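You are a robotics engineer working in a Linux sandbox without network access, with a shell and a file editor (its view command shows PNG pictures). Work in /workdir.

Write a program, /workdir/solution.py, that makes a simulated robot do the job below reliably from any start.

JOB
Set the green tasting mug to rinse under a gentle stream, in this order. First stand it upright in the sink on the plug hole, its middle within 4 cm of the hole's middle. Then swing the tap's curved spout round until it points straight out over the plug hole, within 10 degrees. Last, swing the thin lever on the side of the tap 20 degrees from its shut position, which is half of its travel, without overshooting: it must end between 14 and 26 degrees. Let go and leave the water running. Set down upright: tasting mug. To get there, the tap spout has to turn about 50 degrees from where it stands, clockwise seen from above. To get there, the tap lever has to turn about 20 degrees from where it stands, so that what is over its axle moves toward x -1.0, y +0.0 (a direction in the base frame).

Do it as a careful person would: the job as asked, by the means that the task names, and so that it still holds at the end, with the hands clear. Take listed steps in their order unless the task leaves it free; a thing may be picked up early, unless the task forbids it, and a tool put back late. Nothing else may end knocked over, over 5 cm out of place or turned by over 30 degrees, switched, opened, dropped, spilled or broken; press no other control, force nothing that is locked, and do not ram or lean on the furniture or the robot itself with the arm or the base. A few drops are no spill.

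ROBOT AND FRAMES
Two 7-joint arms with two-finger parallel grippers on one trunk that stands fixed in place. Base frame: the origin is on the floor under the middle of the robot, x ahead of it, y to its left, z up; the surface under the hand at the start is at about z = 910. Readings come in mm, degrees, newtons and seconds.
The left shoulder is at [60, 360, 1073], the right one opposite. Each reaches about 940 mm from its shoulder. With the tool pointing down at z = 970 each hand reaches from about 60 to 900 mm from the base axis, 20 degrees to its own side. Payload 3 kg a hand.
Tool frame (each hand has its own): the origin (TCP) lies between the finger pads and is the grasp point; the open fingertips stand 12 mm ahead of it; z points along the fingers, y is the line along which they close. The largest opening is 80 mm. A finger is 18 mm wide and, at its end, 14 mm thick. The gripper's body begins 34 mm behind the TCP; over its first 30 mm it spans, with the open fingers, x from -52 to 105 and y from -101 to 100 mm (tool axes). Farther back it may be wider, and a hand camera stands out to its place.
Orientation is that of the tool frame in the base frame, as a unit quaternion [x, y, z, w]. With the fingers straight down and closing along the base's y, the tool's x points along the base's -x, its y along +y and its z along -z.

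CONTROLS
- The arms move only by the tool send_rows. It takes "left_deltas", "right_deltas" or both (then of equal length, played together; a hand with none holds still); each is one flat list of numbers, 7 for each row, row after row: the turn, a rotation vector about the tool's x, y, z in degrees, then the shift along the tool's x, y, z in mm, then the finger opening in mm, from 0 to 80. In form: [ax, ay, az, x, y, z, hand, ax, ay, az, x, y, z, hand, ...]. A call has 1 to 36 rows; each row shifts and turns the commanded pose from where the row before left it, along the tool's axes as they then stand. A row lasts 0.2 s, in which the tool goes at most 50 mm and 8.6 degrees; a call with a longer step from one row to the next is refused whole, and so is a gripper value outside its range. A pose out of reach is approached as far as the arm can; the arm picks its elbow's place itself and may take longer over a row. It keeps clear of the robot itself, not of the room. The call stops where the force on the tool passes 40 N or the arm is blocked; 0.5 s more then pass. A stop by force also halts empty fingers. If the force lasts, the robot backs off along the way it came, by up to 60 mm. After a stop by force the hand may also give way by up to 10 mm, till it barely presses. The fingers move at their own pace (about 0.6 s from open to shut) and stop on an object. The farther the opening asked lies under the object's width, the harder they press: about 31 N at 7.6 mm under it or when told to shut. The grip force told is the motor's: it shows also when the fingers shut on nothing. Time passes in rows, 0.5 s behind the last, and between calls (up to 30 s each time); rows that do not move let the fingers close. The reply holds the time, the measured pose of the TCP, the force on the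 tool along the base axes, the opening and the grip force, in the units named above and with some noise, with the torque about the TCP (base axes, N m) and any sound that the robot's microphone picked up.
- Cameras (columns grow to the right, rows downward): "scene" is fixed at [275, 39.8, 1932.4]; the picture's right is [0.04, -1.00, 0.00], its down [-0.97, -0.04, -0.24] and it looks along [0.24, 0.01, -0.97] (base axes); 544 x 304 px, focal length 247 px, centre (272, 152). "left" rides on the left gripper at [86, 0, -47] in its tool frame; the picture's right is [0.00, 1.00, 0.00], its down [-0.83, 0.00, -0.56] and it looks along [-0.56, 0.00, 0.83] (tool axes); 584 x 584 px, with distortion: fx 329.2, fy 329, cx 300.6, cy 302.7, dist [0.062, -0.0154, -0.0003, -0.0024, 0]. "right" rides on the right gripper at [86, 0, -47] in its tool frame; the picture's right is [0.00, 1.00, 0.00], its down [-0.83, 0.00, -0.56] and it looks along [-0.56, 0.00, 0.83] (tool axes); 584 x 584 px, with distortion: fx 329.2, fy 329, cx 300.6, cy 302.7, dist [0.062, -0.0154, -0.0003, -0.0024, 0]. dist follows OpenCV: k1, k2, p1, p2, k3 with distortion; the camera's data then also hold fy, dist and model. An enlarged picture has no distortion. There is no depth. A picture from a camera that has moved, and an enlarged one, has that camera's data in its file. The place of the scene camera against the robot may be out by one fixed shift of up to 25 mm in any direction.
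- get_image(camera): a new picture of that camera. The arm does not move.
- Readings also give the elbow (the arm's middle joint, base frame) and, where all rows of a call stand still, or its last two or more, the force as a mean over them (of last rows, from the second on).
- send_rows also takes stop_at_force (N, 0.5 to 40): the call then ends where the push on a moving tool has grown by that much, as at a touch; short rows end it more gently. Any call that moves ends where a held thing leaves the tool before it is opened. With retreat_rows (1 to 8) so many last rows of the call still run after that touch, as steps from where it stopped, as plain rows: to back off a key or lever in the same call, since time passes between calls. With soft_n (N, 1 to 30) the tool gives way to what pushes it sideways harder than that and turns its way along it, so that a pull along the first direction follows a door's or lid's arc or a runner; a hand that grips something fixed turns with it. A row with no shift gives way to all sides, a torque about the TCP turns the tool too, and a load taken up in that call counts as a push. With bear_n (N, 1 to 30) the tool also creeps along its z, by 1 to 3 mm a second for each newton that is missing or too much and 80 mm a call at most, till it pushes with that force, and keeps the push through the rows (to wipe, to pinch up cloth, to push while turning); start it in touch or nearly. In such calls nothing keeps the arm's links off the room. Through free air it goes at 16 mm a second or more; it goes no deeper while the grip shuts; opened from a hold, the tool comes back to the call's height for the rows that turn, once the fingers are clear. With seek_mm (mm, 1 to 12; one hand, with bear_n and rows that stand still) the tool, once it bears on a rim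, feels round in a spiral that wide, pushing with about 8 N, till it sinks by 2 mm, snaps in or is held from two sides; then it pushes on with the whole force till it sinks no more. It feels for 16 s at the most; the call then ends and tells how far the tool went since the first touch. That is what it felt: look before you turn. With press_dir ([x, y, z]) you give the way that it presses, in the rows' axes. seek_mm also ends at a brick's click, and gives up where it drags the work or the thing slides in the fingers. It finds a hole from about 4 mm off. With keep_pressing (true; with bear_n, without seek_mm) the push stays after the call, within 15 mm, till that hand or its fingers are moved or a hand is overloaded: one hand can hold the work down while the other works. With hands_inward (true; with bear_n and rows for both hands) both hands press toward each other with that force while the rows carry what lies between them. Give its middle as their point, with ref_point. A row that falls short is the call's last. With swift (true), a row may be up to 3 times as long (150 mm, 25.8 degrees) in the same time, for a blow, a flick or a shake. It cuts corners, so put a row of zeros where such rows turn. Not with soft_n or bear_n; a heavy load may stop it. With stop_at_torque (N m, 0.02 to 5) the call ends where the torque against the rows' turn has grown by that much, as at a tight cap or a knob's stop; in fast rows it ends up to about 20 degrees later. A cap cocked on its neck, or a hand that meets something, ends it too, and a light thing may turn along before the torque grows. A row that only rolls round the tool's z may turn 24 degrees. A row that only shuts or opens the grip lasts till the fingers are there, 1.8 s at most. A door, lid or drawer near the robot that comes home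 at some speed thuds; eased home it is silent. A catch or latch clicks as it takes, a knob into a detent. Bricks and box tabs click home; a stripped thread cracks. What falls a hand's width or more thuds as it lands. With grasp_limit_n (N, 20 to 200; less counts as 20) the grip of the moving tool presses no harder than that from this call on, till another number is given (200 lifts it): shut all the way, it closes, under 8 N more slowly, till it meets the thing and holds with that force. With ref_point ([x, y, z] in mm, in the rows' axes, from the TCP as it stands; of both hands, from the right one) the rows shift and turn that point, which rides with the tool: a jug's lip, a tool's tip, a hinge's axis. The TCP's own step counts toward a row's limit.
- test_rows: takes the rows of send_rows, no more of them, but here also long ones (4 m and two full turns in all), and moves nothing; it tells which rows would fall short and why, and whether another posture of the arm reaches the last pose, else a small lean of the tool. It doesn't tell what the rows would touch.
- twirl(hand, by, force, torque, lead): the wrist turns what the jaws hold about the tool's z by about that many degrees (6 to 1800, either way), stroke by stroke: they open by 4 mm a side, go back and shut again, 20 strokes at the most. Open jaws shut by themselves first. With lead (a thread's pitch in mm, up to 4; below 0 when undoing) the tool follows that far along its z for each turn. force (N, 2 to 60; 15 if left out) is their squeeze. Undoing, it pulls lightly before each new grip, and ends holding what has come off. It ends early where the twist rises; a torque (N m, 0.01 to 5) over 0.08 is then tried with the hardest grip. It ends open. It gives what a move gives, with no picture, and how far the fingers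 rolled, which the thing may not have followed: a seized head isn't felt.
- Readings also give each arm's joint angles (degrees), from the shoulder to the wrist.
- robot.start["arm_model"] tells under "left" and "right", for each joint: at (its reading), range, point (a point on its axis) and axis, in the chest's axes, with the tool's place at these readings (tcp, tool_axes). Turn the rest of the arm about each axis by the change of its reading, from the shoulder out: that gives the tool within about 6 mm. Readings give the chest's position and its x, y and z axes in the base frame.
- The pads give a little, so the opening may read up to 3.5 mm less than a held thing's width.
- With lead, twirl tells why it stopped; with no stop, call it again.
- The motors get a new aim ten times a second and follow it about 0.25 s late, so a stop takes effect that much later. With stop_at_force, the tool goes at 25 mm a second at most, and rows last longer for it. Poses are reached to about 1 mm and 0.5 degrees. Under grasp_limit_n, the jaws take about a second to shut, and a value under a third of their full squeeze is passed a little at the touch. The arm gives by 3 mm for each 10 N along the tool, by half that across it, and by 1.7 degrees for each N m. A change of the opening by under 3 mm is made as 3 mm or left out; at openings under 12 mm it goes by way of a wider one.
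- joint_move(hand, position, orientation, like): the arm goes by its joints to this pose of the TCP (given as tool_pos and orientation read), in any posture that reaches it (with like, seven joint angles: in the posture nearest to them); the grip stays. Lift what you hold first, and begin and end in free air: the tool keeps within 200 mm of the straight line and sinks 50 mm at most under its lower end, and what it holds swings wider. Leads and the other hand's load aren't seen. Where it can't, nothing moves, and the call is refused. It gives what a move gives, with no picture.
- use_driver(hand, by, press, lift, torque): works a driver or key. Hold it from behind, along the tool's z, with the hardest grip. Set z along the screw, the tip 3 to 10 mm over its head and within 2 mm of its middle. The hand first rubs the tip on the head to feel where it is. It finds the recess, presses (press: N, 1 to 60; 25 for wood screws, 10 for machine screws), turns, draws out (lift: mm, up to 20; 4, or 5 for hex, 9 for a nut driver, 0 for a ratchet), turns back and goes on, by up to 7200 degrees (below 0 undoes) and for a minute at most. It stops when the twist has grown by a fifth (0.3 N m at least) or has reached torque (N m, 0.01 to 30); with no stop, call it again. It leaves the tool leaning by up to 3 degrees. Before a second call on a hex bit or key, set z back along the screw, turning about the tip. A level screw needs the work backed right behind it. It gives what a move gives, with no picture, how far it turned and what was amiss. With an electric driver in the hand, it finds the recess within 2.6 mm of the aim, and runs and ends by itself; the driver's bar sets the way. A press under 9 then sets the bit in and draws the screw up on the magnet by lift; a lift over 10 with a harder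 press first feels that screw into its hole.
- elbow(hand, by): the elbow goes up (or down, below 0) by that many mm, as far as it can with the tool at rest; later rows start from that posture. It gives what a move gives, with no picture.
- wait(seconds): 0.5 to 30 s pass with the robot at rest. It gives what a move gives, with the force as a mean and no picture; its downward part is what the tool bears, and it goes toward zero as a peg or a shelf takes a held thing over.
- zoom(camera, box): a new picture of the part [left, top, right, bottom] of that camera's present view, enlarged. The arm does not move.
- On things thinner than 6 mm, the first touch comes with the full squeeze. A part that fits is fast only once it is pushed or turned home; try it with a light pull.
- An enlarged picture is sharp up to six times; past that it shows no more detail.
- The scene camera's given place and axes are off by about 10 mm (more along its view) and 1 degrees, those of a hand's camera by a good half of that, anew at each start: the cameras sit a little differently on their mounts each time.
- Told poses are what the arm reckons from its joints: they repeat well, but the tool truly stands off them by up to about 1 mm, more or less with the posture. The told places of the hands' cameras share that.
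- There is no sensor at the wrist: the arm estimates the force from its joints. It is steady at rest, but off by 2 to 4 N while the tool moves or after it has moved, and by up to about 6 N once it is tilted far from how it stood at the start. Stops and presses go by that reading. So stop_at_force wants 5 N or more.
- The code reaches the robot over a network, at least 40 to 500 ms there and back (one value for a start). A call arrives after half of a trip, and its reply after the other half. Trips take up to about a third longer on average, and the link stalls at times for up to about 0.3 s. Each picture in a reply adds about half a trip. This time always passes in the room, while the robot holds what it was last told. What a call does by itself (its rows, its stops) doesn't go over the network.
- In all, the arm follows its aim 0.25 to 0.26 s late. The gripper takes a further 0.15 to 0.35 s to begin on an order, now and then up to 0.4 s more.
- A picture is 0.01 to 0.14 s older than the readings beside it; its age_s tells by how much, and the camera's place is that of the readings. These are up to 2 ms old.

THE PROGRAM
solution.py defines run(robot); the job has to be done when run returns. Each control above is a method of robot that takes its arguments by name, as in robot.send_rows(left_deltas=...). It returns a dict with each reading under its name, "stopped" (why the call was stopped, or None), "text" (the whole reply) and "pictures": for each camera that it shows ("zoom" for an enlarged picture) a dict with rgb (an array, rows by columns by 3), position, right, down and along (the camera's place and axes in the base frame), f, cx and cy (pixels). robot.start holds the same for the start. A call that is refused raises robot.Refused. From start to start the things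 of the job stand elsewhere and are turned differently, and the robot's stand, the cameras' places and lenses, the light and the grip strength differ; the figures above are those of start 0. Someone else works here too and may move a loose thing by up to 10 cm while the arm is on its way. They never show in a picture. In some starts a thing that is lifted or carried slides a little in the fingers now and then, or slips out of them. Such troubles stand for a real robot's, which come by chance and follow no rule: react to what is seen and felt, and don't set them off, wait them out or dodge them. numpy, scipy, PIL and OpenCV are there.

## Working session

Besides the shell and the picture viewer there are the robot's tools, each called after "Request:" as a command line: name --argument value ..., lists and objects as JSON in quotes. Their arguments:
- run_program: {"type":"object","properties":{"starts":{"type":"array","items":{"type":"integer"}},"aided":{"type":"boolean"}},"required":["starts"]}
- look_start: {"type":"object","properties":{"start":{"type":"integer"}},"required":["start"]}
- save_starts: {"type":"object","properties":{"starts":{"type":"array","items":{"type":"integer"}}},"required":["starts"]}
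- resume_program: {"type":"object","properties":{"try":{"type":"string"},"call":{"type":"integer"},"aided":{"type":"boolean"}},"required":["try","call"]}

Start 0 reads:
time_s: 0.0
left_tool_pos: [502.4, 304.1, 1350.7]
left_orientation: [0.0, 1.0, 0.0, 0.001]
left_contact_force: [0.0, 0.0, 0.0]
left_moment: [0.0, 0.0, 0.0]
left_opening: 80.1
left_grip_force: 0.1
left_joint angles: [-1.5, -15.1, 7.0, 93.3, 1.8, 101.6, 5.6]
left_elbow: [57.1, 349.9, 1399.1]
right_tool_pos: [483.3, -42.3, 1334.4]
right_orientation: [0.0, 1.0, 0.001, 0.0]
right_contact_force: [0.0, 0.0, 0.0]
right_moment: [0.0, 0.0, 0.0]
right_opening: 80.1
right_grip_force: 0.1
right_joint angles: [32.0, -0.7, 4.8, 80.2, 0.1, 100.5, 36.8]
right_elbow: [122.9, -312.8, 1389.8]
chest position: [0.1, -0.2, 1073.0]
chest axes: [[1.0, 0.0004, 0.0], [-0.0004, 1.0, 0.0], [0.0, 0.0, 1.0]]
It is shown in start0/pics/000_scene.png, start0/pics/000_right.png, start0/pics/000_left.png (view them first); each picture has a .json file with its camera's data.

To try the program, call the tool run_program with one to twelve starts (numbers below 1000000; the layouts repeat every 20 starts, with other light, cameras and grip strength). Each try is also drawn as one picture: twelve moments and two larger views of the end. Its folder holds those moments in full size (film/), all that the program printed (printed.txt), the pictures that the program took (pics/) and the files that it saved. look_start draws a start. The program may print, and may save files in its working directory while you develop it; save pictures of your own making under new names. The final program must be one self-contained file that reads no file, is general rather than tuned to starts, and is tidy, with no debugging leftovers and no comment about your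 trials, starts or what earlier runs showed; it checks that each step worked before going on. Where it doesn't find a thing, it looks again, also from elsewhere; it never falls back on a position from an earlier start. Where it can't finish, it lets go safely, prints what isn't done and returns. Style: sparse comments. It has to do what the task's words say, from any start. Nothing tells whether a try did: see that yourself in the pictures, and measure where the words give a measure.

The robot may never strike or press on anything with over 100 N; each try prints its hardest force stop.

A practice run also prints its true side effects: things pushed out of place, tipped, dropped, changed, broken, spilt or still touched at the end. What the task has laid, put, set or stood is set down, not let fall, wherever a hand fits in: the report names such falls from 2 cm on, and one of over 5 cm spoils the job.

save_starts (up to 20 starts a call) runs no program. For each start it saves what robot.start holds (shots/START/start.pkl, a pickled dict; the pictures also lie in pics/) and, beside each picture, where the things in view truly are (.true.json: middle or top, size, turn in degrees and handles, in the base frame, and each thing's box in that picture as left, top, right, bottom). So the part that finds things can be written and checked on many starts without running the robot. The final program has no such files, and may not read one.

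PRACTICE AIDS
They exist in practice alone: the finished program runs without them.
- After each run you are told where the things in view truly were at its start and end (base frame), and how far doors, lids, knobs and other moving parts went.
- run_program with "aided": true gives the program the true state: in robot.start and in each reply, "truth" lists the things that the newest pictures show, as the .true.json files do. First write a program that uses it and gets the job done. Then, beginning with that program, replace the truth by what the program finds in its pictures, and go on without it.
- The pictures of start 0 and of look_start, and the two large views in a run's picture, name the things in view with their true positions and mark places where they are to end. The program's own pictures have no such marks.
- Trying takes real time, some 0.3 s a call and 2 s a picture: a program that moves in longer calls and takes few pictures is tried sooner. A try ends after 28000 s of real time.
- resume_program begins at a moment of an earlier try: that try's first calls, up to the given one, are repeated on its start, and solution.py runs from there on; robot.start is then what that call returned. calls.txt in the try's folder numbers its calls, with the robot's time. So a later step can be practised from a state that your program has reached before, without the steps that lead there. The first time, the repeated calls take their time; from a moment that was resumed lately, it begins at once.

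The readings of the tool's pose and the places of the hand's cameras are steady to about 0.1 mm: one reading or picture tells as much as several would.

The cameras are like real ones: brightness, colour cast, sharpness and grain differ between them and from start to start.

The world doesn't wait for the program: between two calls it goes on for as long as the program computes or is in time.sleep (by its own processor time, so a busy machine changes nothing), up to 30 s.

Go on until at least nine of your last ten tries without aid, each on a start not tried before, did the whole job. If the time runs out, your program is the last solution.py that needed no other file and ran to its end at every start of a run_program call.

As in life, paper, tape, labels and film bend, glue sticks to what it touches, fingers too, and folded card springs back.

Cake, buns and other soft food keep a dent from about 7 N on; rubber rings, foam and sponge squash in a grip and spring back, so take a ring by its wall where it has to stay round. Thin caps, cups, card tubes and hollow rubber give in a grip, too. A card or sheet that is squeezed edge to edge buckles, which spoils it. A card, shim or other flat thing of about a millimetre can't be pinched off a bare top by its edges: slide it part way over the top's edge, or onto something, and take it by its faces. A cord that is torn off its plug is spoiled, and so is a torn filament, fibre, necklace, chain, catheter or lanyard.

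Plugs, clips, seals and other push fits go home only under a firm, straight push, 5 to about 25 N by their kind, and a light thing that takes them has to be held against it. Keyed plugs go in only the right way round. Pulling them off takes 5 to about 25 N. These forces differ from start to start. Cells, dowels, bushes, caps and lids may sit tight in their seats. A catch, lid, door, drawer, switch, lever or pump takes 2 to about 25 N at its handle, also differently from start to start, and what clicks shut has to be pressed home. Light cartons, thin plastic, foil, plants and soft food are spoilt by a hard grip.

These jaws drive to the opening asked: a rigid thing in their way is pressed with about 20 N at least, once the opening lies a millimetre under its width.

```bash
cd /workdir && ls -laR . | head -50 && cat start0/pics/*.json && nproc && python3 -c "import cv2, scipy, numpy; print(cv2.__version__, scipy.__version__, numpy.__version__)"; pip list 2>/dev/null
```

```text
.:
total 16
drwxr-xr-x  4 agent agent 4096 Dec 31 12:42 .
drwxr-xr-x 22 root  root  4096 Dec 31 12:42 ..
drwxr-xr-x  2 agent agent 4096 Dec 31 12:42 pics
drwxr-xr-x  3 agent agent 4096 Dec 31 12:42 start0

./pics:
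total 8
drwxr-xr-x 2 agent agent 4096 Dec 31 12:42 .
drwxr-xr-x 4 agent agent 4096 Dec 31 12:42 ..

./start0:
total 12
drwxr-xr-x 3 agent agent 4096 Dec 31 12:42 .
drwxr-xr-x 4 agent agent 4096 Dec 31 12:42 ..
drwxr-xr-x 2 agent agent 4096 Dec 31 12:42 pics

./start0/pics:
total 1108
drwxr-xr-x 2 agent agent   4096 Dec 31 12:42 .
drwxr-xr-x 3 agent agent   4096 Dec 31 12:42 ..
-rw-r--r-- 1 agent agent    270 Jan  1  1970 000_left.json
-rw-r--r-- 1 agent agent 390761 Jan  1  1970 000_left.png
-rw-r--r-- 1 agent agent    270 Jan  1  1970 000_right.json
-rw-r--r-- 1 agent agent 481245 Jan  1  1970 000_right.png
-rw-r--r-- 1 agent agent    193 Jan  1  1970 000_scene.json
-rw-r--r-- 1 agent agent 237276 Jan  1  1970 000_scene.png
{"position": [417.4, 304.5, 1398.2], "right": [-0.0023, 1.0, 0.0009], "down": [0.8267, 0.0013, 0.5626], "along": [0.5626, 0.002, -0.8267], "f": 329.2, "cx": 300.6, "cy": 302.7, "fy": 329.0, "dist": [0.062, -0.0154, -0.0003, -0.0024, 0], "model": "radial", "age_s": 0.04}{"position": [397.6, -42.2, 1381.9], "right": [-0.0018, 1.0, 0.0007], "down": [0.827, 0.0011, 0.5621], "along": [0.5621, 0.0017, -0.827], "f": 329.2, "cx": 300.6, "cy": 302.7, "fy": 329.0, "dist": [0.062, -0.0154, -0.0003, -0.0024, 0], "model": "radial", "age_s": 0.055}{"position": [275.0, 39.8, 1932.4], "right": [0.0383, -0.9993, 0.0], "down": [-0.97, -0.0371, -0.2403], "along": [0.2401, 0.0092, -0.9707], "f": 247.0, "cx": 272.0, "cy": 152.0, "age_s": 0.031}2
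4.12.0 1.16.1 2.3.5
```

View /workdir/start0/pics/000_scene.png

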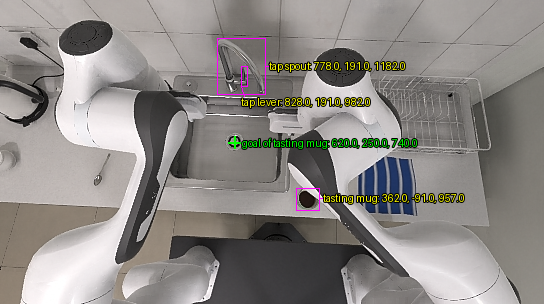

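View /workdir/start0/pics/000_right.png

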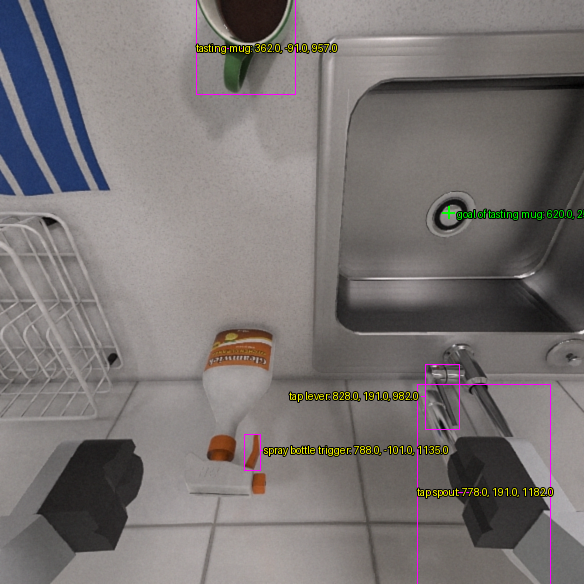

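View /workdir/start0/pics/000_left.png

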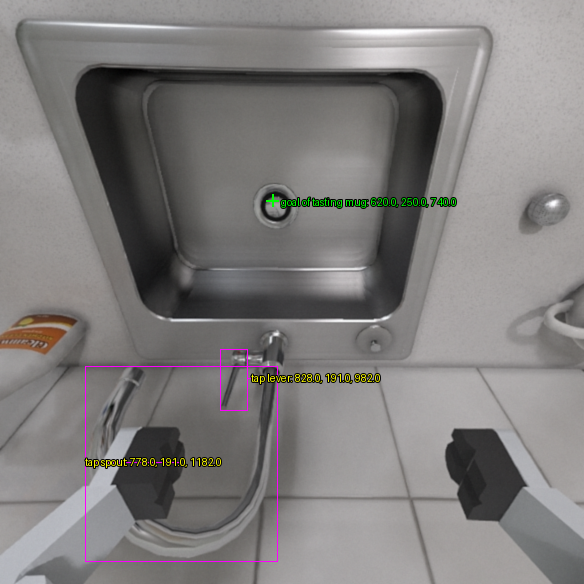

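Request:
save_starts --starts '[0,1,2,3,4,5,6,7,8,9,10,11,12,13,14,15,16,17,18,19]'

```text
shots/0: start.pkl, pics/000_scene.true.json, pics/000_right.true.json, pics/000_left.true.json
shots/1: start.pkl, pics/000_scene.true.json, pics/000_right.true.json, pics/000_left.true.json
shots/2: start.pkl, pics/000_scene.true.json, pics/000_right.true.json, pics/000_left.true.json
shots/3: start.pkl, pics/000_scene.true.json, pics/000_right.true.json, pics/000_left.true.json
shots/4: start.pkl, pics/000_scene.true.json, pics/000_right.true.json, pics/000_left.true.json
shots/5: start.pkl, pics/000_scene.true.json, pics/000_right.true.json, pics/000_left.true.json
shots/6: start.pkl, pics/000_scene.true.json, pics/000_right.true.json, pics/000_left.true.json
shots/7: start.pkl, pics/000_scene.true.json, pics/000_right.true.json, pics/000_left.true.json
shots/8: start.pkl, pics/000_scene.true.json, pics/000_right.true.json, pics/000_left.true.json
shots/9: start.pkl, pics/000_scene.true.json, pics/000_right.true.json, pics/000_left.true.json
shots/10: start.pkl, pics/000_scene.true.json, pics/000_right.true.json, pics/000_left.true.json
shots/11: start.pkl, pics/000_scene.true.json, pics/000_right.true.json, pics/000_left.true.json
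shots/12: start.pkl, pics/000_scene.true.json, pics/000_right.true.json, pics/000_left.true.json
shots/13: start.pkl, pics/000_scene.true.json, pics/000_right.true.json, pics/000_left.true.json
shots/14: start.pkl, pics/000_scene.true.json, pics/000_right.true.json, pics/000_left.true.json
shots/15: start.pkl, pics/000_scene.true.json, pics/000_right.true.json, pics/000_left.true.json
shots/16: start.pkl, pics/000_scene.true.json, pics/000_right.true.json, pics/000_left.true.json
shots/17: start.pkl, pics/000_scene.true.json, pics/000_right.true.json, pics/000_left.true.json
shots/18: start.pkl, pics/000_scene.true.json, pics/000_right.true.json, pics/000_left.true.json
shots/19: start.pkl, pics/000_scene.true.json, pics/000_right.true.json, pics/000_left.true.json
```

```bash
cd /workdir && ls -R . | head -60
```

```text
.:
pics
shots
start0

./pics:

./shots:
0
1
10
11
12
13
14
15
16
17
18
19
2
3
4
5
6
7
8
9

./shots/0:
pics
start.pkl

./shots/0/pics:
000_left.json
000_left.png
000_left.true.json
000_right.json
000_right.png
000_right.true.json
000_scene.json
000_scene.png
000_scene.true.json

./shots/1:
pics
start.pkl

./shots/1/pics:
000_left.json
000_left.png
000_left.true.json
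000_right.json
000_right.png
000_right.true.json
000_scene.json
000_scene.png
000_scene.true.json

./shots/10:
```

```bash
cd /workdir && cat shots/0/pics/*.true.json; echo; python3 -c "
import pickle
d=pickle.load(open('shots/0/start.pkl','rb'))
for k,v in d.items():
    if k=='pictures':
        for c,p in v.items(): print(c,{a:(b if a!='rgb' else b.shape) for a,b in p.items()})
    else: print(k,repr(v))
"
```

```text
{"time_s": 0.0, "things": [{"name": "tasting mug", "centre": [362.0, -91.0, 957.0], "size": [116.0, 78.0, 95.0], "yaw": -19.0, "tilt": 0, "foot_top_z": [910.0, 1005.0], "handles": [[412.0, -109.0, 965.0]]}, {"name": "sink bowl inside", "top": [593.0, 250.0, 740.0], "size": [436.0, 346.0], "yaw": -90.0}, {"name": "tap spout", "centre": [778.0, 191.0, 1182.0], "handles": [[706.0, 105.0, 1146.0]], "moves": "turns", "axis": [0.0, 0.0, 1.0], "pivot": [828.0, 250.0, 1002.0], "now": 50.0, "shut_open": [0.0, 60.0], "box": [85, 366, 277, 561]}, {"name": "tap lever", "centre": [828.0, 191.0, 982.0], "handles": [[828.0, 185.0, 1048.0]], "moves": "turns", "axis": [0.0, -1.0, 0.0], "pivot": [828.0, 204.0, 962.0], "now": -0.0, "shut_open": [0.0, 40.0], "box": [220, 349, 247, 410]}, {"name": "spray bottle trigger", "centre": [788.0, -101.0, 1135.0], "handles": [[788.0, -94.0, 1130.0]], "moves": "turns", "axis": [-1.0, 0.0, 0.0], "pivot": [788.0, -105.0, 1158.0], "now": -0.0, "shut_open": [0.0, 20.0]}]}{"time_s": 0.0, "things": [{"name": "tasting mug", "centre": [362.0, -91.0, 957.0], "size": [116.0, 78.0, 95.0], "yaw": -19.0, "tilt": 0, "foot_top_z": [910.0, 1005.0], "handles": [[412.0, -109.0, 965.0]], "box": [196, -3, 295, 94]}, {"name": "sink bowl inside", "top": [593.0, 250.0, 740.0], "size": [436.0, 346.0], "yaw": -90.0}, {"name": "tap spout", "centre": [778.0,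 191.0, 1182.0], "handles": [[706.0, 105.0, 1146.0]], "moves": "turns", "axis": [0.0, 0.0, 1.0], "pivot": [828.0, 250.0, 1002.0], "now": 50.0, "shut_open": [0.0, 60.0], "box": [417, 384, 550, 595]}, {"name": "tap lever", "centre": [828.0, 191.0, 982.0], "handles": [[828.0, 185.0, 1048.0]], "moves": "turns", "axis": [0.0, -1.0, 0.0], "pivot": [828.0, 204.0, 962.0], "now": -0.0, "shut_open": [0.0, 40.0], "box": [425, 364, 459, 429]}, {"name": "spray bottle trigger", "centre": [788.0, -101.0, 1135.0], "handles": [[788.0, -94.0, 1130.0]], "moves": "turns", "axis": [-1.0, 0.0, 0.0], "pivot": [788.0, -105.0, 1158.0], "now": -0.0, "shut_open": [0.0, 20.0], "box": [244, 434, 260, 470]}]}{"time_s": 0.0, "things": [{"name": "tasting mug", "centre": [362.0, -91.0, 957.0], "size": [116.0, 78.0, 95.0], "yaw": -19.0, "tilt": 0, "foot_top_z": [910.0, 1005.0], "handles": [[412.0, -109.0, 965.0]], "box": [296, 188, 319, 210]}, {"name": "sink bowl inside", "top": [593.0, 250.0, 740.0], "size": [436.0, 346.0], "yaw": -90.0}, {"name": "tap spout", "centre": [778.0, 191.0, 1182.0], "handles": [[706.0, 105.0, 1146.0]], "moves": "turns", "axis": [0.0, 0.0, 1.0], "pivot": [828.0, 250.0, 1002.0], "now": 50.0, "shut_open": [0.0, 60.0], "box": [217, 38, 265, 94]}, {"name": "tap lever", "centre": [828.0, 191.0, 982.0], "handles": [[828.0, 185.0, 1048.0]], "moves": "turns", "axis": [0.0, -1.0, 0.0], "pivot": [828.0, 204.0, 962.0], "now": -0.0, "shut_open": [0.0, 40.0], "box": [241, 66, 247, 86]}, {"name": "spray bottle trigger", "centre": [788.0, -101.0, 1135.0], "handles": [[788.0, -94.0, 1130.0]], "moves": "turns", "axis": [-1.0, 0.0, 0.0], "pivot": [788.0, -105.0, 1158.0], "now": -0.0, "shut_open": [0.0, 20.0]}]}
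stopped None
text 'time_s: 0.0\nleft_tool_pos: [502.4, 304.1, 1350.7]\nleft_orientation: [0.0, 1.0, 0.0, 0.001]\nleft_contact_force: [0.0, 0.0, 0.0]\nleft_moment: [0.0, 0.0, 0.0]\nleft_opening: 80.1\nleft_grip_force: 0.1\nleft_joint angles: [-1.5, -15.1, 7.0, 93.3, 1.8, 101.6, 5.6]\nleft_elbow: [57.1, 349.9, 1399.1]\nright_tool_pos: [483.3, -42.3, 1334.4]\nright_orientation: [0.0, 1.0, 0.001, 0.0]\nright_contact_force: [0.0, 0.0, 0.0]\nright_moment: [0.0, 0.0, 0.0]\nright_opening: 80.1\nright_grip_force: 0.1\nright_joint angles: [32.0, -0.7, 4.8, 80.2, 0.1, 100.5, 36.8]\nright_elbow: [122.9, -312.8, 1389.8]\nchest position: [0.1, -0.2, 1073.0]\nchest axes: [[1.0, 0.0004, 0.0], [-0.0004, 1.0, 0.0], [0.0, 0.0, 1.0]]'
time_s 0.0
left_tool_pos [502.4, 304.1, 1350.7]
left_orientation [0.0, 1.0, 0.0, 0.001]
left_contact_force [0.0, 0.0, 0.0]
left_moment [0.0, 0.0, 0.0]
left_opening 80.1
left_grip_force 0.1
left_joint angles [-1.5, -15.1, 7.0, 93.3, 1.8, 101.6, 5.6]
left_elbow [57.1, 349.9, 1399.1]
right_tool_pos [483.3, -42.3, 1334.4]
right_orientation [0.0, 1.0, 0.001, 0.0]
right_contact_force [0.0, 0.0, 0.0]
right_moment [0.0, 0.0, 0.0]
right_opening 80.1
right_grip_force 0.1
right_joint angles [32.0, -0.7, 4.8, 80.2, 0.1, 100.5, 36.8]
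right_elbow [122.9, -312.8, 1389.8]
chest position [0.1, -0.2, 1073.0]
chest axes [[1.0, 0.0004, 0.0], [-0.0004, 1.0, 0.0], [0.0, 0.0, 1.0]]
scene {'position': array([ 275. ,   39.8, 1932.4]), 'right': array([ 0.0383, -0.9993,  0.    ]), 'down': array([-0.97  , -0.0371, -0.2403]), 'along': array([ 0.2401,  0.0092, -0.9707]), 'f': 247.0, 'cx': 272.0, 'cy': 152.0, 'age_s': 0.031, 'rgb': (304, 544, 3)}
right {'position': array([ 397.6,  -42.2, 1381.9]), 'right': array([-1.8e-03,  1.0e+00,  7.0e-04]), 'down': array([0.827 , 0.0011, 0.5621]), 'along': array([ 0.5621,  0.0017, -0.827 ]), 'f': 329.2, 'cx': 300.6, 'cy': 302.7, 'fy': 329.0, 'dist': array([ 0.062 , -0.0154, -0.0003, -0.0024,  0.    ]), 'model': 'radial', 'age_s': 0.055, 'rgb': (584, 584, 3)}
left {'position': array([ 417.4,  304.5, 1398.2]), 'right': array([-2.3e-03,  1.0e+00,  9.0e-04]), 'down': array([0.8267, 0.0013, 0.5626]), 'along': array([ 0.5626,  0.002 , -0.8267]), 'f': 329.2, 'cx': 300.6, 'cy': 302.7, 'fy': 329.0, 'dist': array([ 0.062 , -0.0154, -0.0003, -0.0024,  0.    ]), 'model': 'radial', 'age_s': 0.04, 'rgb': (584, 584, 3)}
arm_model {'left': {'at': [-1.53, -15.08, 6.97, 93.35, 1.8, 101.57, 5.57], 'range': [[-164.0, 164.0], [-99.0, 99.0], [-164.0, 164.0], [6.0, 174.0], [-164.0, 164.0], [-33.0, 179.0], [-209.0, 119.0]], 'point': [[60.0, 360.0, 0.0], [60.0, 360.0, 0.0], [-22.2, 357.8, 305.1], [57.1, 349.9, 326.4], [414.7, 312.4, 484.5], [414.7, 312.4, 484.5], [502.4, 303.9, 377.6]], 'axis': [[0.0, 0.0, -1.0], [-0.0267, 0.9996, 0.0], [0.2601, 0.007, -0.9656], [0.0906, 0.9954, 0.0316], [-0.9749, 0.0951, -0.2014], [0.0969, 0.9953, 0.0009], [-0.0009, -0.0008, 1.0]], 'slides': [False, False, False, False, False, False, False], 'tcp': [502.5, 304.0, 277.6], 'tool_axes': [[-1.0, -0.0002, -0.0009], [-0.0002,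 1.0, 0.0008], [0.0009, 0.0008, -1.0]]}, 'right': {'at': [31.98, -0.75, 4.81, 80.22, 0.1, 100.48, 36.84], 'range': [[-164.0, 164.0], [-99.0, 99.0], [-164.0, 164.0], [6.0, 174.0], [-164.0, 164.0], [-33.0, 179.0], [-209.0, 119.0]], 'point': [[60.0, -360.0, 0.0], [60.0, -360.0, 0.0], [56.5, -362.2, 316.0], [122.6, -312.8, 317.0], [412.7, -95.5, 468.3], [412.7, -95.5, 468.3], [483.2, -42.7, 361.4]], 'axis': [[0.0, 0.0, 1.0], [-0.5297, 0.8482, 0.0], [-0.011, -0.0069, 0.9999], [-0.599, 0.8008, -0.0011], [0.7872, 0.589, 0.1827], [-0.5992, 0.8006, 0.0006], [0.0002, 0.0009, -1.0]], 'slides': [False, False, False, False, False, False, False], 'tcp': [483.2, -42.6, 261.4], 'tool_axes': [[-1.0, 0.0004, -0.0002], [0.0004, 1.0, 0.0009], [0.0002, 0.0009, -1.0]]}}
```

```bash
cd /workdir && mkdir -p dev && cat > dev/mont.py <<'E'
import sys,cv2,numpy as np
def mont(ims,cols,labels=None):
    h=max(i.shape[0] for i in ims);w=max(i.shape[1] for i in ims)
    rows=(len(ims)+cols-1)//cols
    o=np.zeros((rows*h,cols*w,3),np.uint8)
    for k,i in enumerate(ims):
        i=i.copy()
        if labels: cv2.putText(i,str(labels[k]),(4,16),0,0.55,(0,255,255),2)
        o[k//cols*h:k//cols*h+i.shape[0],k%cols*w:k%cols*w+i.shape[1]]=i
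    return o
if __name__=='__main__':
    out,cols,sc=sys.argv[1],int(sys.argv[2]),float(sys.argv[3])
    fs=sys.argv[4:]
    ims=[cv2.resize(cv2.imread(f),None,fx=sc,fy=sc,interpolation=cv2.INTER_AREA if sc<1 else cv2.INTER_CUBIC) for f in fs]
    cv2.imwrite(out,mont(ims,cols,[f.replace('/pics','').replace('.png','')[-24:] for f in fs]))
E
python3 dev/mont.py dev/a.png 3 1 $(for i in $(seq 0 11); do echo shots/$i/pics/000_scene.png; done)
python3 dev/mont.py dev/b.png 3 1 $(for i in $(seq 12 19); do echo shots/$i/pics/000_scene.png; done)
```

```text
(no output)
```

View /workdir/dev/a.png

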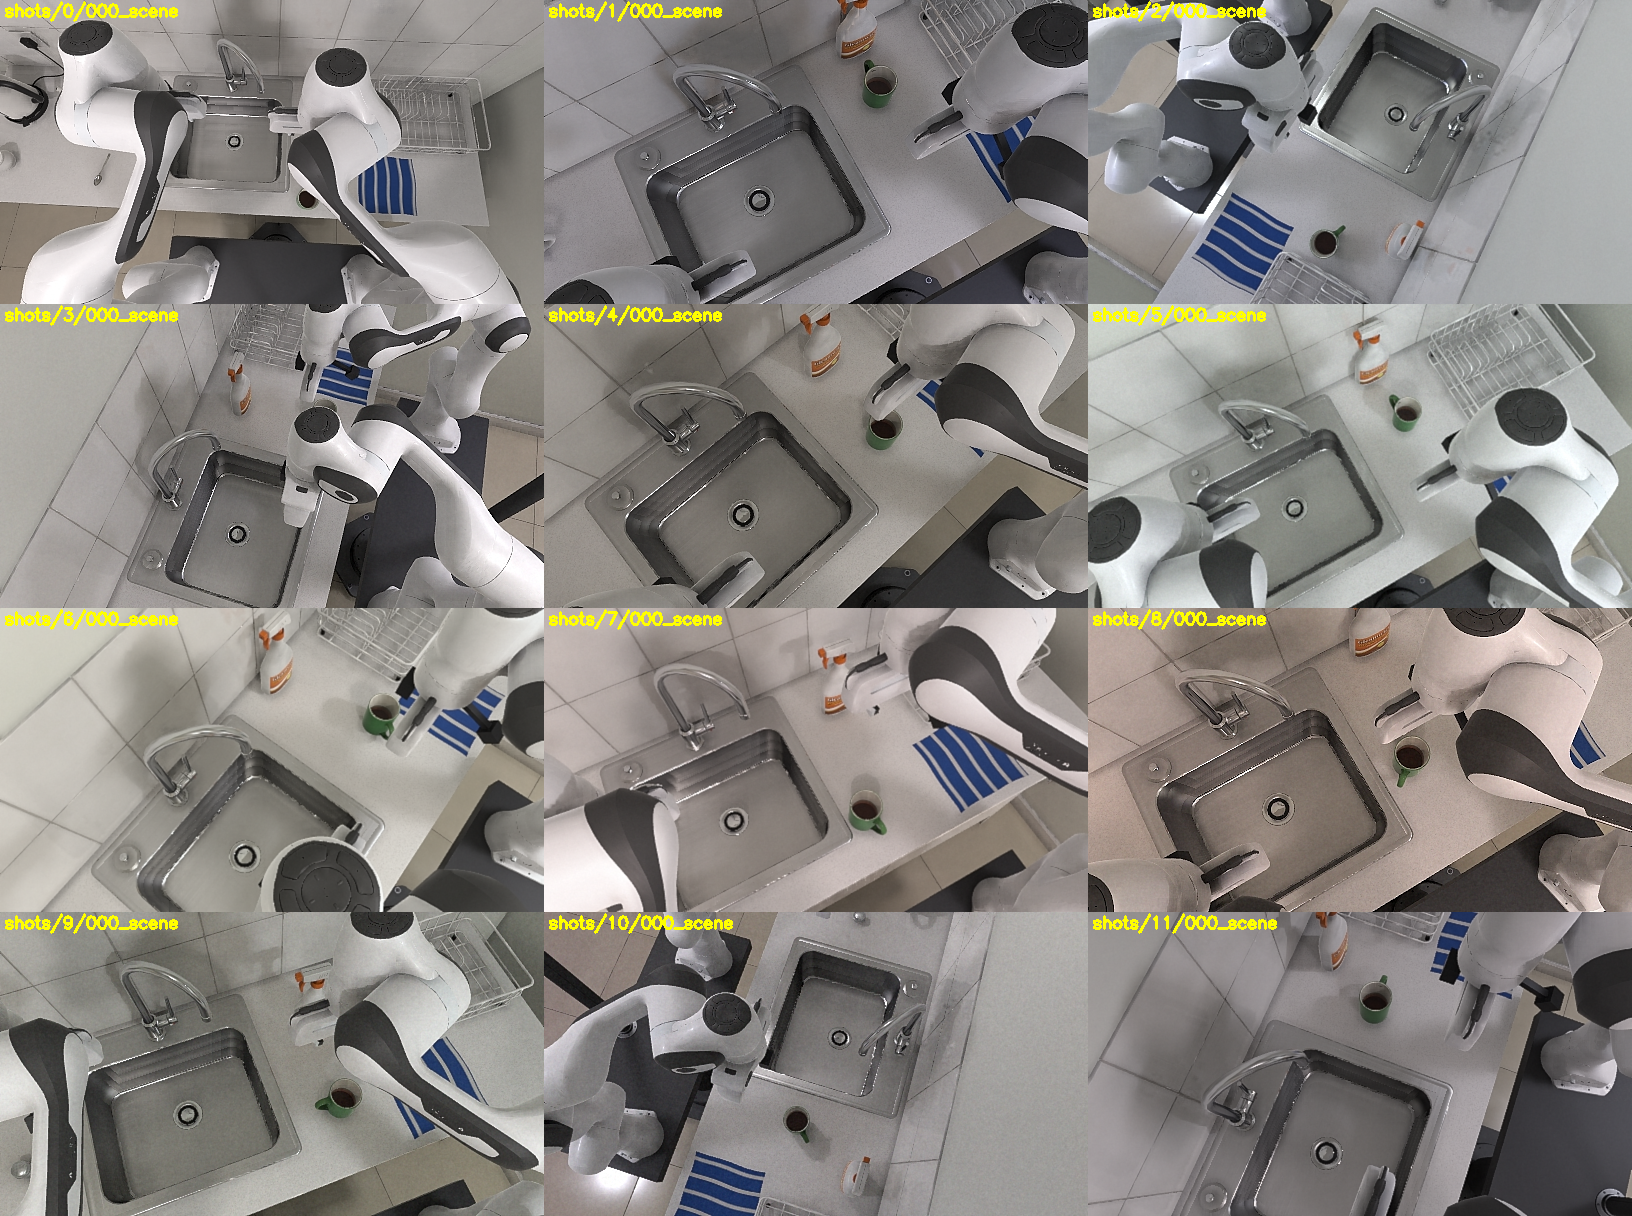

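View /workdir/dev/b.png

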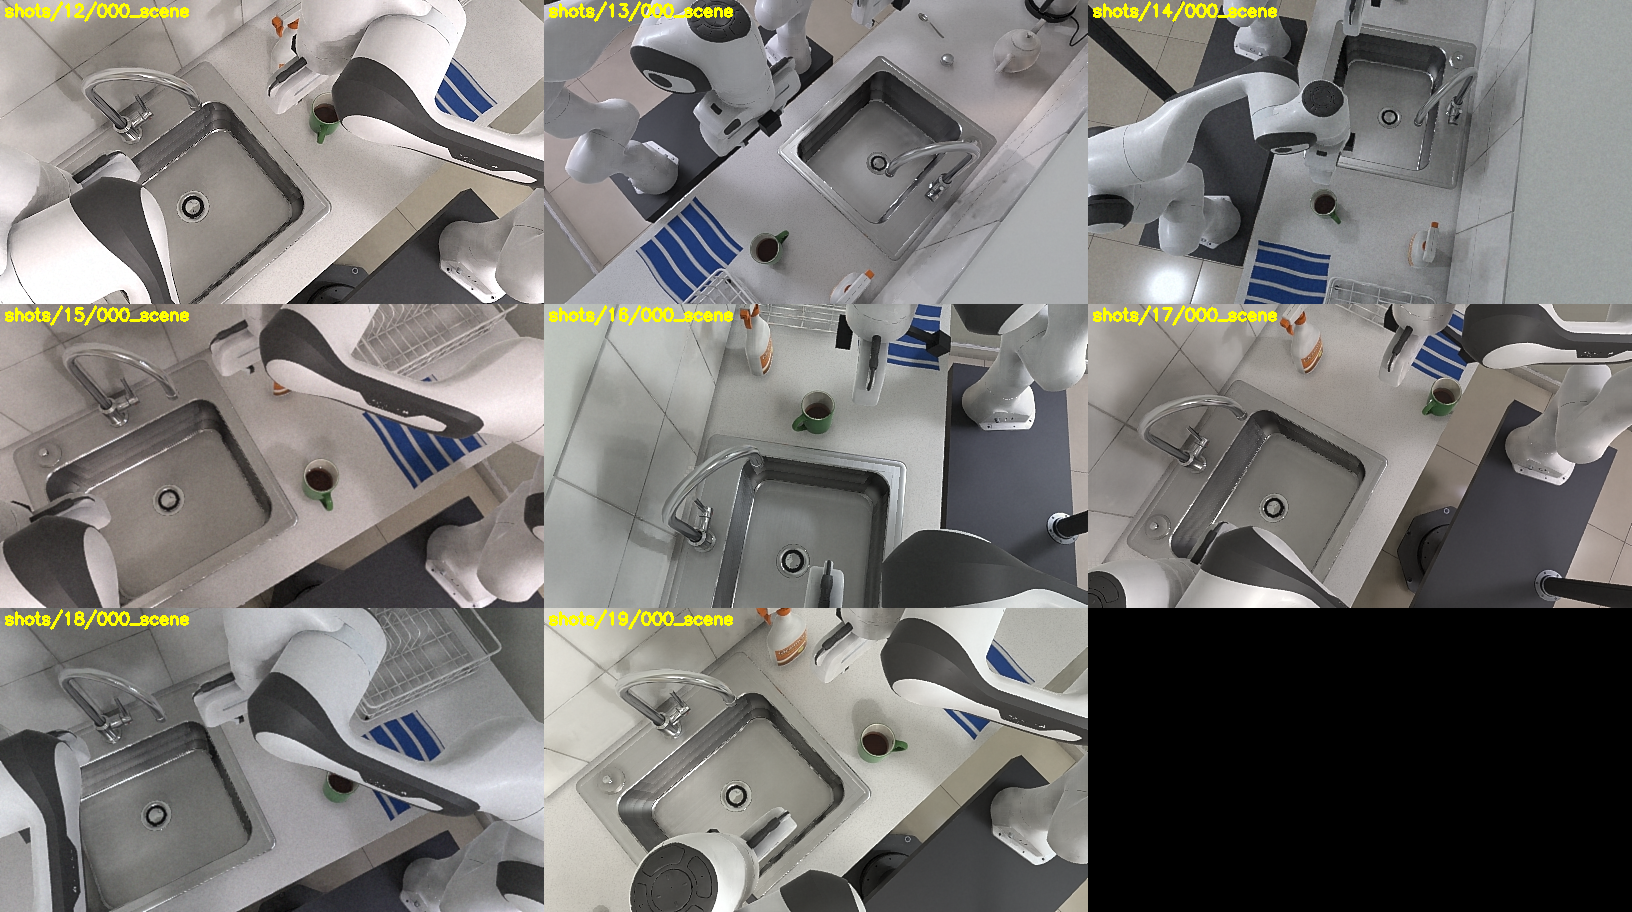

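```bash
cd /workdir && cat > dev/tr.py <<'E'
import json,pickle,glob
def truth(i):
    T={}
    for f in glob.glob(f'/workdir/shots/{i}/pics/*.true.json'):
        for t in json.load(open(f))['things']: T[t['name']]=t
    return T
def start(i): return pickle.load(open(f'/workdir/shots/{i}/start.pkl','rb'))
if __name__=='__main__':
  for i in range(20):
    T=truth(i);s=start(i)
    m=T['tasting mug'];b=T['sink bowl inside'];sp=T['tap spout'];l=T['tap lever']
    print(i,'mug',m['centre'],m['size'],m['yaw'],m['handles'],'sink',b['top'],b['size'],b['yaw'])
    print('   spout',sp['pivot'],sp['now'],sp['handles'],sp['shut_open'],'lever',l['pivot'],l['axis'],l['now'],l['handles'],'spray',T.get('spray bottle trigger',{}).get('pivot'),[k for k in T if k not in('tasting mug','sink bowl inside','tap spout','tap lever','spray bottle trigger')])
    print('   L',s['left_tool_pos'],s['left_orientation'],'R',s['right_tool_pos'],s['right_orientation'],s['chest position'],s['pictures']['scene']['position'],s['pictures']['scene']['f'],s['pictures']['left']['f'],s['pictures']['right']['f'])
E
python3 dev/tr.py
python3 dev/mont.py dev/a.png 5 0.62 $(for i in $(seq 0 19); do echo shots/$i/pics/000_left.png; done)
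python3 dev/mont.py dev/b.png 5 0.62 $(for i in $(seq 0 19); do echo shots/$i/pics/000_right.png; done)
```

```text
0 mug [362.0, -91.0, 957.0] [116.0, 78.0, 95.0] -19.0 [[412.0, -109.0, 965.0]] sink [593.0, 250.0, 740.0] [436.0, 346.0] -90.0
   spout [828.0, 250.0, 1002.0] 50.0 [[706.0, 105.0, 1146.0]] [0.0, 60.0] lever [828.0, 204.0, 962.0] [0.0, -1.0, 0.0] -0.0 [[828.0, 185.0, 1048.0]] spray [788.0, -105.0, 1158.0] []
   L [502.4, 304.1, 1350.7] [0.0, 1.0, 0.0, 0.001] R [483.3, -42.3, 1334.4] [0.0, 1.0, 0.001, 0.0] [0.1, -0.2, 1073.0] [ 275.    39.8 1932.4] 247.0 329.2 329.2
1 mug [713.0, -157.0, 957.0] [116.0, 78.0, 95.0] -4.0 [[766.0, -161.0, 965.0]] sink [593.0, 250.0, 740.0] [436.0, 346.0] -90.0
   spout [828.0, 250.0, 1002.0] 50.0 [[706.0, 104.0, 1146.0]] [0.0, 60.0] lever [828.0, 204.0, 962.0] [0.0, -1.0, 0.0] -0.0 [[828.0, 185.0, 1048.0]] spray [843.0, -137.0, 1158.0] []
   L [435.1, 341.3, 1334.0] [0.0, 1.0, 0.0, 0.0] R [469.5, -122.8, 1313.3] [0.0, 1.0, 0.0, -0.001] [0.1, 0.0, 1072.9] [ 385.5  139.  1954.8] 417.6 329.2 329.2
2 mug [647.0, -318.0, 957.0] [116.0, 78.0, 95.0] 69.0 [[666.0, -268.0, 965.0]] sink [593.0, 200.0, 740.0] [436.0, 346.0] -90.0
   spout [828.0, 200.0, 1002.0] 50.0 [[706.0, 54.0, 1146.0]] [0.0, 60.0] lever [828.0, 154.0, 962.0] [0.0, -1.0, 0.0] -0.0 [[828.0, 135.0, 1048.0]] spray [828.0, -187.0, 1158.0] []
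   L [475.0, 283.4, 1357.2] [-0.002, 1.0, 0.0, 0.0] R [472.5, -109.2, 1298.4] [0.0, 1.0, 0.0, 0.0] [-0.1, -0.1, 1073.1] [ 698.4 -237.6 1987.3] 333.1 329.2 329.2
3 mug [441.0, -166.0, 957.0] [116.0, 78.0, 95.0] 84.0 [[447.0, -113.0, 965.0]] sink [593.0, 250.0, 740.0] [436.0, 346.0] -90.0
   spout [828.0, 250.0, 1002.0] 50.0 [[706.0, 104.0, 1146.0]] [0.0, 60.0] lever [828.0, 204.0, 962.0] [0.0, -1.0, 0.0] -0.0 [[828.0, 185.0, 1048.0]] spray [736.0, -137.0, 1158.0] ['spray bottle']
   L [418.3, 246.1, 1362.7] [0.0, 1.0, 0.0, 0.0] R [476.6, -89.8, 1284.6] [0.0, 1.0, 0.0, 0.0] [-0.1, -0.0, 1072.9] [ 373.1  560.4 2225.8] 417.6 329.2 329.2
4 mug [524.0, -259.0, 957.0] [116.0, 78.0, 95.0] -40.0 [[565.0, -293.0, 965.0]] sink [593.0, 150.0, 740.0] [436.0, 346.0] -90.0
   spout [828.0, 150.0, 1002.0] 50.0 [[706.0, 4.0, 1146.0]] [0.0, 60.0] lever [828.0, 104.0, 962.0] [0.0, -1.0, 0.0] -0.0 [[828.0, 85.0, 1048.0]] spray [761.0, -237.0, 1158.0] ['spray bottle']
   L [423.5, 237.1, 1383.4] [0.0, 1.0, 0.0, 0.0] R [485.9, -218.2, 1299.1] [0.0, 1.0, 0.0, 0.001] [-0.0, 0.1, 1072.9] [ 348.2   99.1 1946. ] 417.6 329.2 329.2
5 mug [694.0, -284.0, 957.0] [116.0, 78.0, 95.0] 11.0 [[746.0, -274.0, 965.0]] sink [593.0, 150.0, 740.0] [436.0, 346.0] -90.0
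   spout [828.0, 150.0, 1002.0] 50.0 [[706.0, 5.0, 1146.0]] [0.0, 60.0] lever [828.0, 104.0, 962.0] [0.0, -1.0, 0.0] -0.0 [[828.0, 85.0, 1048.0]] spray None []
   L [551.9, 243.7, 1295.1] [-0.001, 1.0, 0.0, 0.0] R [442.2, -201.3, 1330.8] [-0.001, 1.0, 0.0, 0.001] [0.0, -0.0, 1073.1] [ 411.6   34.2 1971. ] 354.9 329.2 329.2
6 mug [528.0, -323.0, 957.0] [116.0, 78.0, 95.0] 144.0 [[485.0, -291.0, 965.0]] sink [593.0, 150.0, 740.0] [436.0, 346.0] -90.0
   spout [828.0, 150.0, 1002.0] 50.0 [[706.0, 4.0, 1146.0]] [0.0, 60.0] lever [828.0, 104.0, 962.0] [0.0, -1.0, 0.0] -0.0 [[828.0, 85.0, 1048.0]] spray [837.0, -237.0, 1158.0] []
   L [443.9, 196.5, 1375.3] [0.0, 1.0, 0.0, -0.001] R [459.0, -156.5, 1329.6] [-0.001, 1.0, 0.0, 0.0] [0.1, -0.0, 1073.0] [ 445.7  229.3 1958.4] 417.6 329.2 329.2
7 mug [393.0, -117.0, 957.0] [116.0, 78.0, 95.0] -170.0 [[341.0, -127.0, 965.0]] sink [593.0, 200.0, 740.0] [436.0, 346.0] -90.0
   spout [828.0, 200.0, 1002.0] 50.0 [[706.0, 54.0, 1146.0]] [0.0, 60.0] lever [828.0, 154.0, 962.0] [0.0, -1.0, 0.0] -0.0 [[828.0, 135.0, 1048.0]] spray [747.0, -187.0, 1158.0] []
   L [445.3, 320.3, 1321.9] [0.001, 1.0, 0.0, 0.0] R [457.9, -160.0, 1360.6] [0.0, 1.0, 0.0, 0.0] [-0.0, 0.2, 1073.1] [ 203.2  119.4 1878.6] 388.2 329.2 329.2
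8 mug [472.0, -81.0, 957.0] [116.0, 78.0, 95.0] 129.0 [[438.0, -39.0, 965.0]] sink [543.0, 250.0, 740.0] [436.0, 346.0] -90.0
   spout [778.0, 250.0, 1002.0] 50.0 [[656.0, 104.0, 1146.0]] [0.0, 60.0] lever [778.0, 204.0, 962.0] [0.0, -1.0, 0.0] -0.0 [[778.0, 185.0, 1048.0]] spray [803.0, -137.0, 1158.0] ['spray bottle']
   L [409.4, 323.0, 1309.2] [0.0, 1.0, 0.0, 0.0] R [478.2, -83.7, 1299.7] [0.0, 1.0, 0.0, -0.001] [0.3, -0.0, 1072.9] [ 330.1  131.8 1930.7] 417.6 329.2 329.2
9 mug [453.0, -187.0, 957.0] [116.0, 78.0, 95.0] 86.0 [[457.0, -134.0, 965.0]] sink [593.0, 200.0, 740.0] [436.0, 346.0] -90.0
   spout [828.0, 200.0, 1002.0] 50.0 [[706.0, 54.0, 1146.0]] [0.0, 60.0] lever [828.0, 154.0, 962.0] [0.0, -1.0, 0.0] -0.0 [[828.0, 135.0, 1048.0]] spray [704.0, -187.0, 1158.0] ['spray bottle']
   L [568.1, 334.3, 1308.2] [0.0, 1.0, 0.0, 0.0] R [488.3, -159.6, 1299.4] [0.0, 1.0, 0.0, 0.0] [0.1, 0.0, 1072.9] [ 227.4   47.  1906.2] 400.7 329.2 329.2
10 mug [589.0, -183.0, 957.0] [116.0, 78.0, 95.0] -46.0 [[627.0, -221.0, 965.0]] sink [593.0, 200.0, 740.0] [436.0, 346.0] -90.0
   spout [828.0, 200.0, 1002.0] 50.0 [[706.0, 55.0, 1146.0]] [0.0, 60.0] lever [828.0, 154.0, 962.0] [0.0, -1.0, 0.0] -0.0 [[828.0, 135.0, 1048.0]] spray [788.0, -249.0, 1158.0] []
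   L [518.7, 345.3, 1365.4] [0.0, 1.0, 0.0, -0.001] R [470.6, -118.8, 1381.5] [0.0, 1.0, 0.0, 0.001] [-0.1, 0.1, 1072.8] [ 668.1 -282.7 2265.3] 417.6 329.2 329.2
11 mug [632.0, -253.0, 957.0] [116.0, 78.0, 95.0] -91.0 [[631.0, -306.0, 965.0]] sink [593.0, 150.0, 740.0] [436.0, 346.0] -90.0
   spout [828.0, 150.0, 1002.0] 50.0 [[706.0, 4.0, 1146.0]] [0.0, 60.0] lever [828.0, 104.0, 962.0] [0.0, -1.0, 0.0] -0.0 [[828.0, 85.0, 1048.0]] spray [788.0, -312.0, 1158.0] []
   L [503.7, 248.7, 1351.0] [0.0, 1.0, 0.0, 0.0] R [466.3, -132.8, 1369.1] [-0.001, 1.0, 0.0, 0.0] [0.2, 0.1, 1072.8] [ 533.2  176.7 1968. ] 417.6 329.2 329.2
12 mug [541.0, -227.0, 957.0] [116.0, 78.0, 95.0] 126.0 [[509.0, -184.0, 965.0]] sink [593.0, 150.0, 740.0] [436.0, 346.0] -90.0
   spout [828.0, 150.0, 1002.0] 50.0 [[706.0, 4.0, 1146.0]] [0.0, 60.0] lever [828.0, 104.0, 962.0] [0.0, -1.0, 0.0] -0.0 [[828.0, 85.0, 1048.0]] spray [724.0, -237.0, 1158.0] ['spray bottle']
   L [593.8, 248.3, 1303.3] [0.0, 1.0, 0.0, 0.0] R [544.6, -152.9, 1294.1] [0.0, 1.0, 0.0, 0.0] [-0.0, -0.1, 1073.0] [ 361.1   92.9 1941.3] 417.6 329.2 329.2
13 mug [594.0, -229.0, 957.0] [116.0, 78.0, 95.0] 84.0 [[599.0, -176.0, 965.0]] sink [593.0, 250.0, 740.0] [436.0, 346.0] -90.0
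   spout [828.0, 250.0, 1002.0] 50.0 [[706.0, 104.0, 1146.0]] [0.0, 60.0] lever [828.0, 204.0, 962.0] [0.0, -1.0, 0.0] -0.0 [[828.0, 185.0, 1048.0]] spray [823.0, -137.0, 1158.0] []
   L [454.1, 326.9, 1318.1] [-0.001, 1.0, 0.0, 0.001] R [478.8, -79.7, 1339.4] [0.0, 1.0, 0.0, 0.0] [0.0, 0.0, 1072.8] [ 762.7 -198.2 1944. ] 330.5 329.2 329.2
14 mug [446.0, -266.0, 957.0] [116.0, 78.0, 95.0] -39.0 [[488.0, -300.0, 965.0]] sink [543.0, 150.0, 740.0] [436.0, 346.0] -90.0
   spout [778.0, 150.0, 1002.0] 50.0 [[656.0, 4.0, 1146.0]] [0.0, 60.0] lever [778.0, 104.0, 962.0] [0.0, -1.0, 0.0] -0.0 [[778.0, 85.0, 1048.0]] spray [738.0, -294.0, 1158.0] ['spray bottle']
   L [449.8, 181.2, 1335.7] [0.0, 1.0, 0.0, -0.001] R [456.9, -163.5, 1293.7] [0.0, 1.0, 0.0, 0.0] [0.0, -0.2, 1073.0] [ 556.4 -413.9 2241.7] 417.6 329.2 329.2
15 mug [359.0, -93.0, 957.0] [116.0, 78.0, 95.0] 168.0 [[307.0, -82.0, 965.0]] sink [543.0, 250.0, 740.0] [436.0, 346.0] -90.0
   spout [778.0, 250.0, 1002.0] 50.0 [[656.0, 104.0, 1146.0]] [0.0, 60.0] lever [778.0, 204.0, 962.0] [0.0, -1.0, 0.0] -0.0 [[778.0, 185.0, 1048.0]] spray [649.0, -137.0, 1158.0] ['spray bottle']
   L [417.8, 352.2, 1324.1] [0.0, 1.0, 0.0, 0.0] R [552.8, -72.0, 1276.4] [0.001, 1.0, 0.0, -0.002] [0.0, -0.0, 1072.9] [ 263.8  122.8 1920.7] 417.6 329.2 329.2
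16 mug [574.0, -132.0, 957.0] [116.0, 78.0, 95.0] 44.0 [[612.0, -95.0, 965.0]] sink [543.0, 200.0, 740.0] [436.0, 346.0] -90.0
   spout [778.0, 200.0, 1002.0] 50.0 [[656.0, 54.0, 1146.0]] [0.0, 60.0] lever [778.0, 154.0, 962.0] [0.0, -1.0, 0.0] -0.0 [[778.0, 135.0, 1048.0]] spray [738.0, -266.0, 1158.0] []
   L [502.5, 358.8, 1377.3] [0.001, 1.0, 0.0, 0.0] R [479.5, -71.0, 1339.6] [0.0, 1.0, 0.001, 0.0] [-0.1, 0.1, 1073.2] [ 532.5  309.4 1939.6] 417.6 329.2 329.2
17 mug [380.0, -264.0, 957.0] [116.0, 78.0, 95.0] 69.0 [[399.0, -214.0, 965.0]] sink [643.0, 200.0, 740.0] [436.0, 346.0] -90.0
   spout [878.0, 200.0, 1002.0] 50.0 [[756.0, 54.0, 1146.0]] [0.0, 60.0] lever [878.0, 154.0, 962.0] [0.0, -1.0, 0.0] -0.0 [[878.0, 135.0, 1048.0]] spray [769.0, -187.0, 1158.0] []
   L [548.7, 348.2, 1333.7] [0.0, 1.0, 0.0, 0.0] R [459.1, -157.2, 1350.2] [0.0, 1.0, 0.0, 0.0] [0.0, 0.0, 1073.1] [ 370.1  175.5 1981.1] 396.0 329.2 329.2
18 mug [400.0, -223.0, 957.0] [116.0, 78.0, 95.0] -20.0 [[450.0, -241.0, 965.0]] sink [543.0, 250.0, 740.0] [436.0, 346.0] -90.0
   spout [778.0, 250.0, 1002.0] 50.0 [[656.0, 105.0, 1146.0]] [0.0, 60.0] lever [778.0, 204.0, 962.0] [0.0, -1.0, 0.0] -0.0 [[778.0, 185.0, 1048.0]] spray [705.0, -137.0, 1158.0] ['spray bottle']
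   L [534.3, 314.1, 1299.1] [0.0, 1.0, 0.0, 0.0] R [481.0, -62.2, 1349.9] [0.0, 1.0, 0.0, 0.0] [0.0, 0.1, 1073.1] [ 212.8   77.6 1949. ] 417.6 329.2 329.2
19 mug [442.0, -154.0, 957.0] [116.0, 78.0, 95.0] -138.0 [[402.0, -190.0, 965.0]] sink [593.0, 200.0, 740.0] [436.0, 346.0] -90.0
   spout [828.0, 200.0, 1002.0] 50.0 [[706.0, 54.0, 1146.0]] [0.0, 60.0] lever [828.0, 154.0, 962.0] [0.0, -1.0, 0.0] -0.0 [[828.0, 135.0, 1048.0]] spray [788.0, -122.0, 1158.0] ['spray bottle']
   L [434.5, 215.3, 1315.4] [0.0, 1.0, 0.0, 0.0] R [559.0, -146.0, 1314.9] [0.0, 1.0, 0.0, 0.0] [0.1, 0.1, 1072.9] [ 403.3  104.8 1938.4] 417.6 329.2 329.2
```

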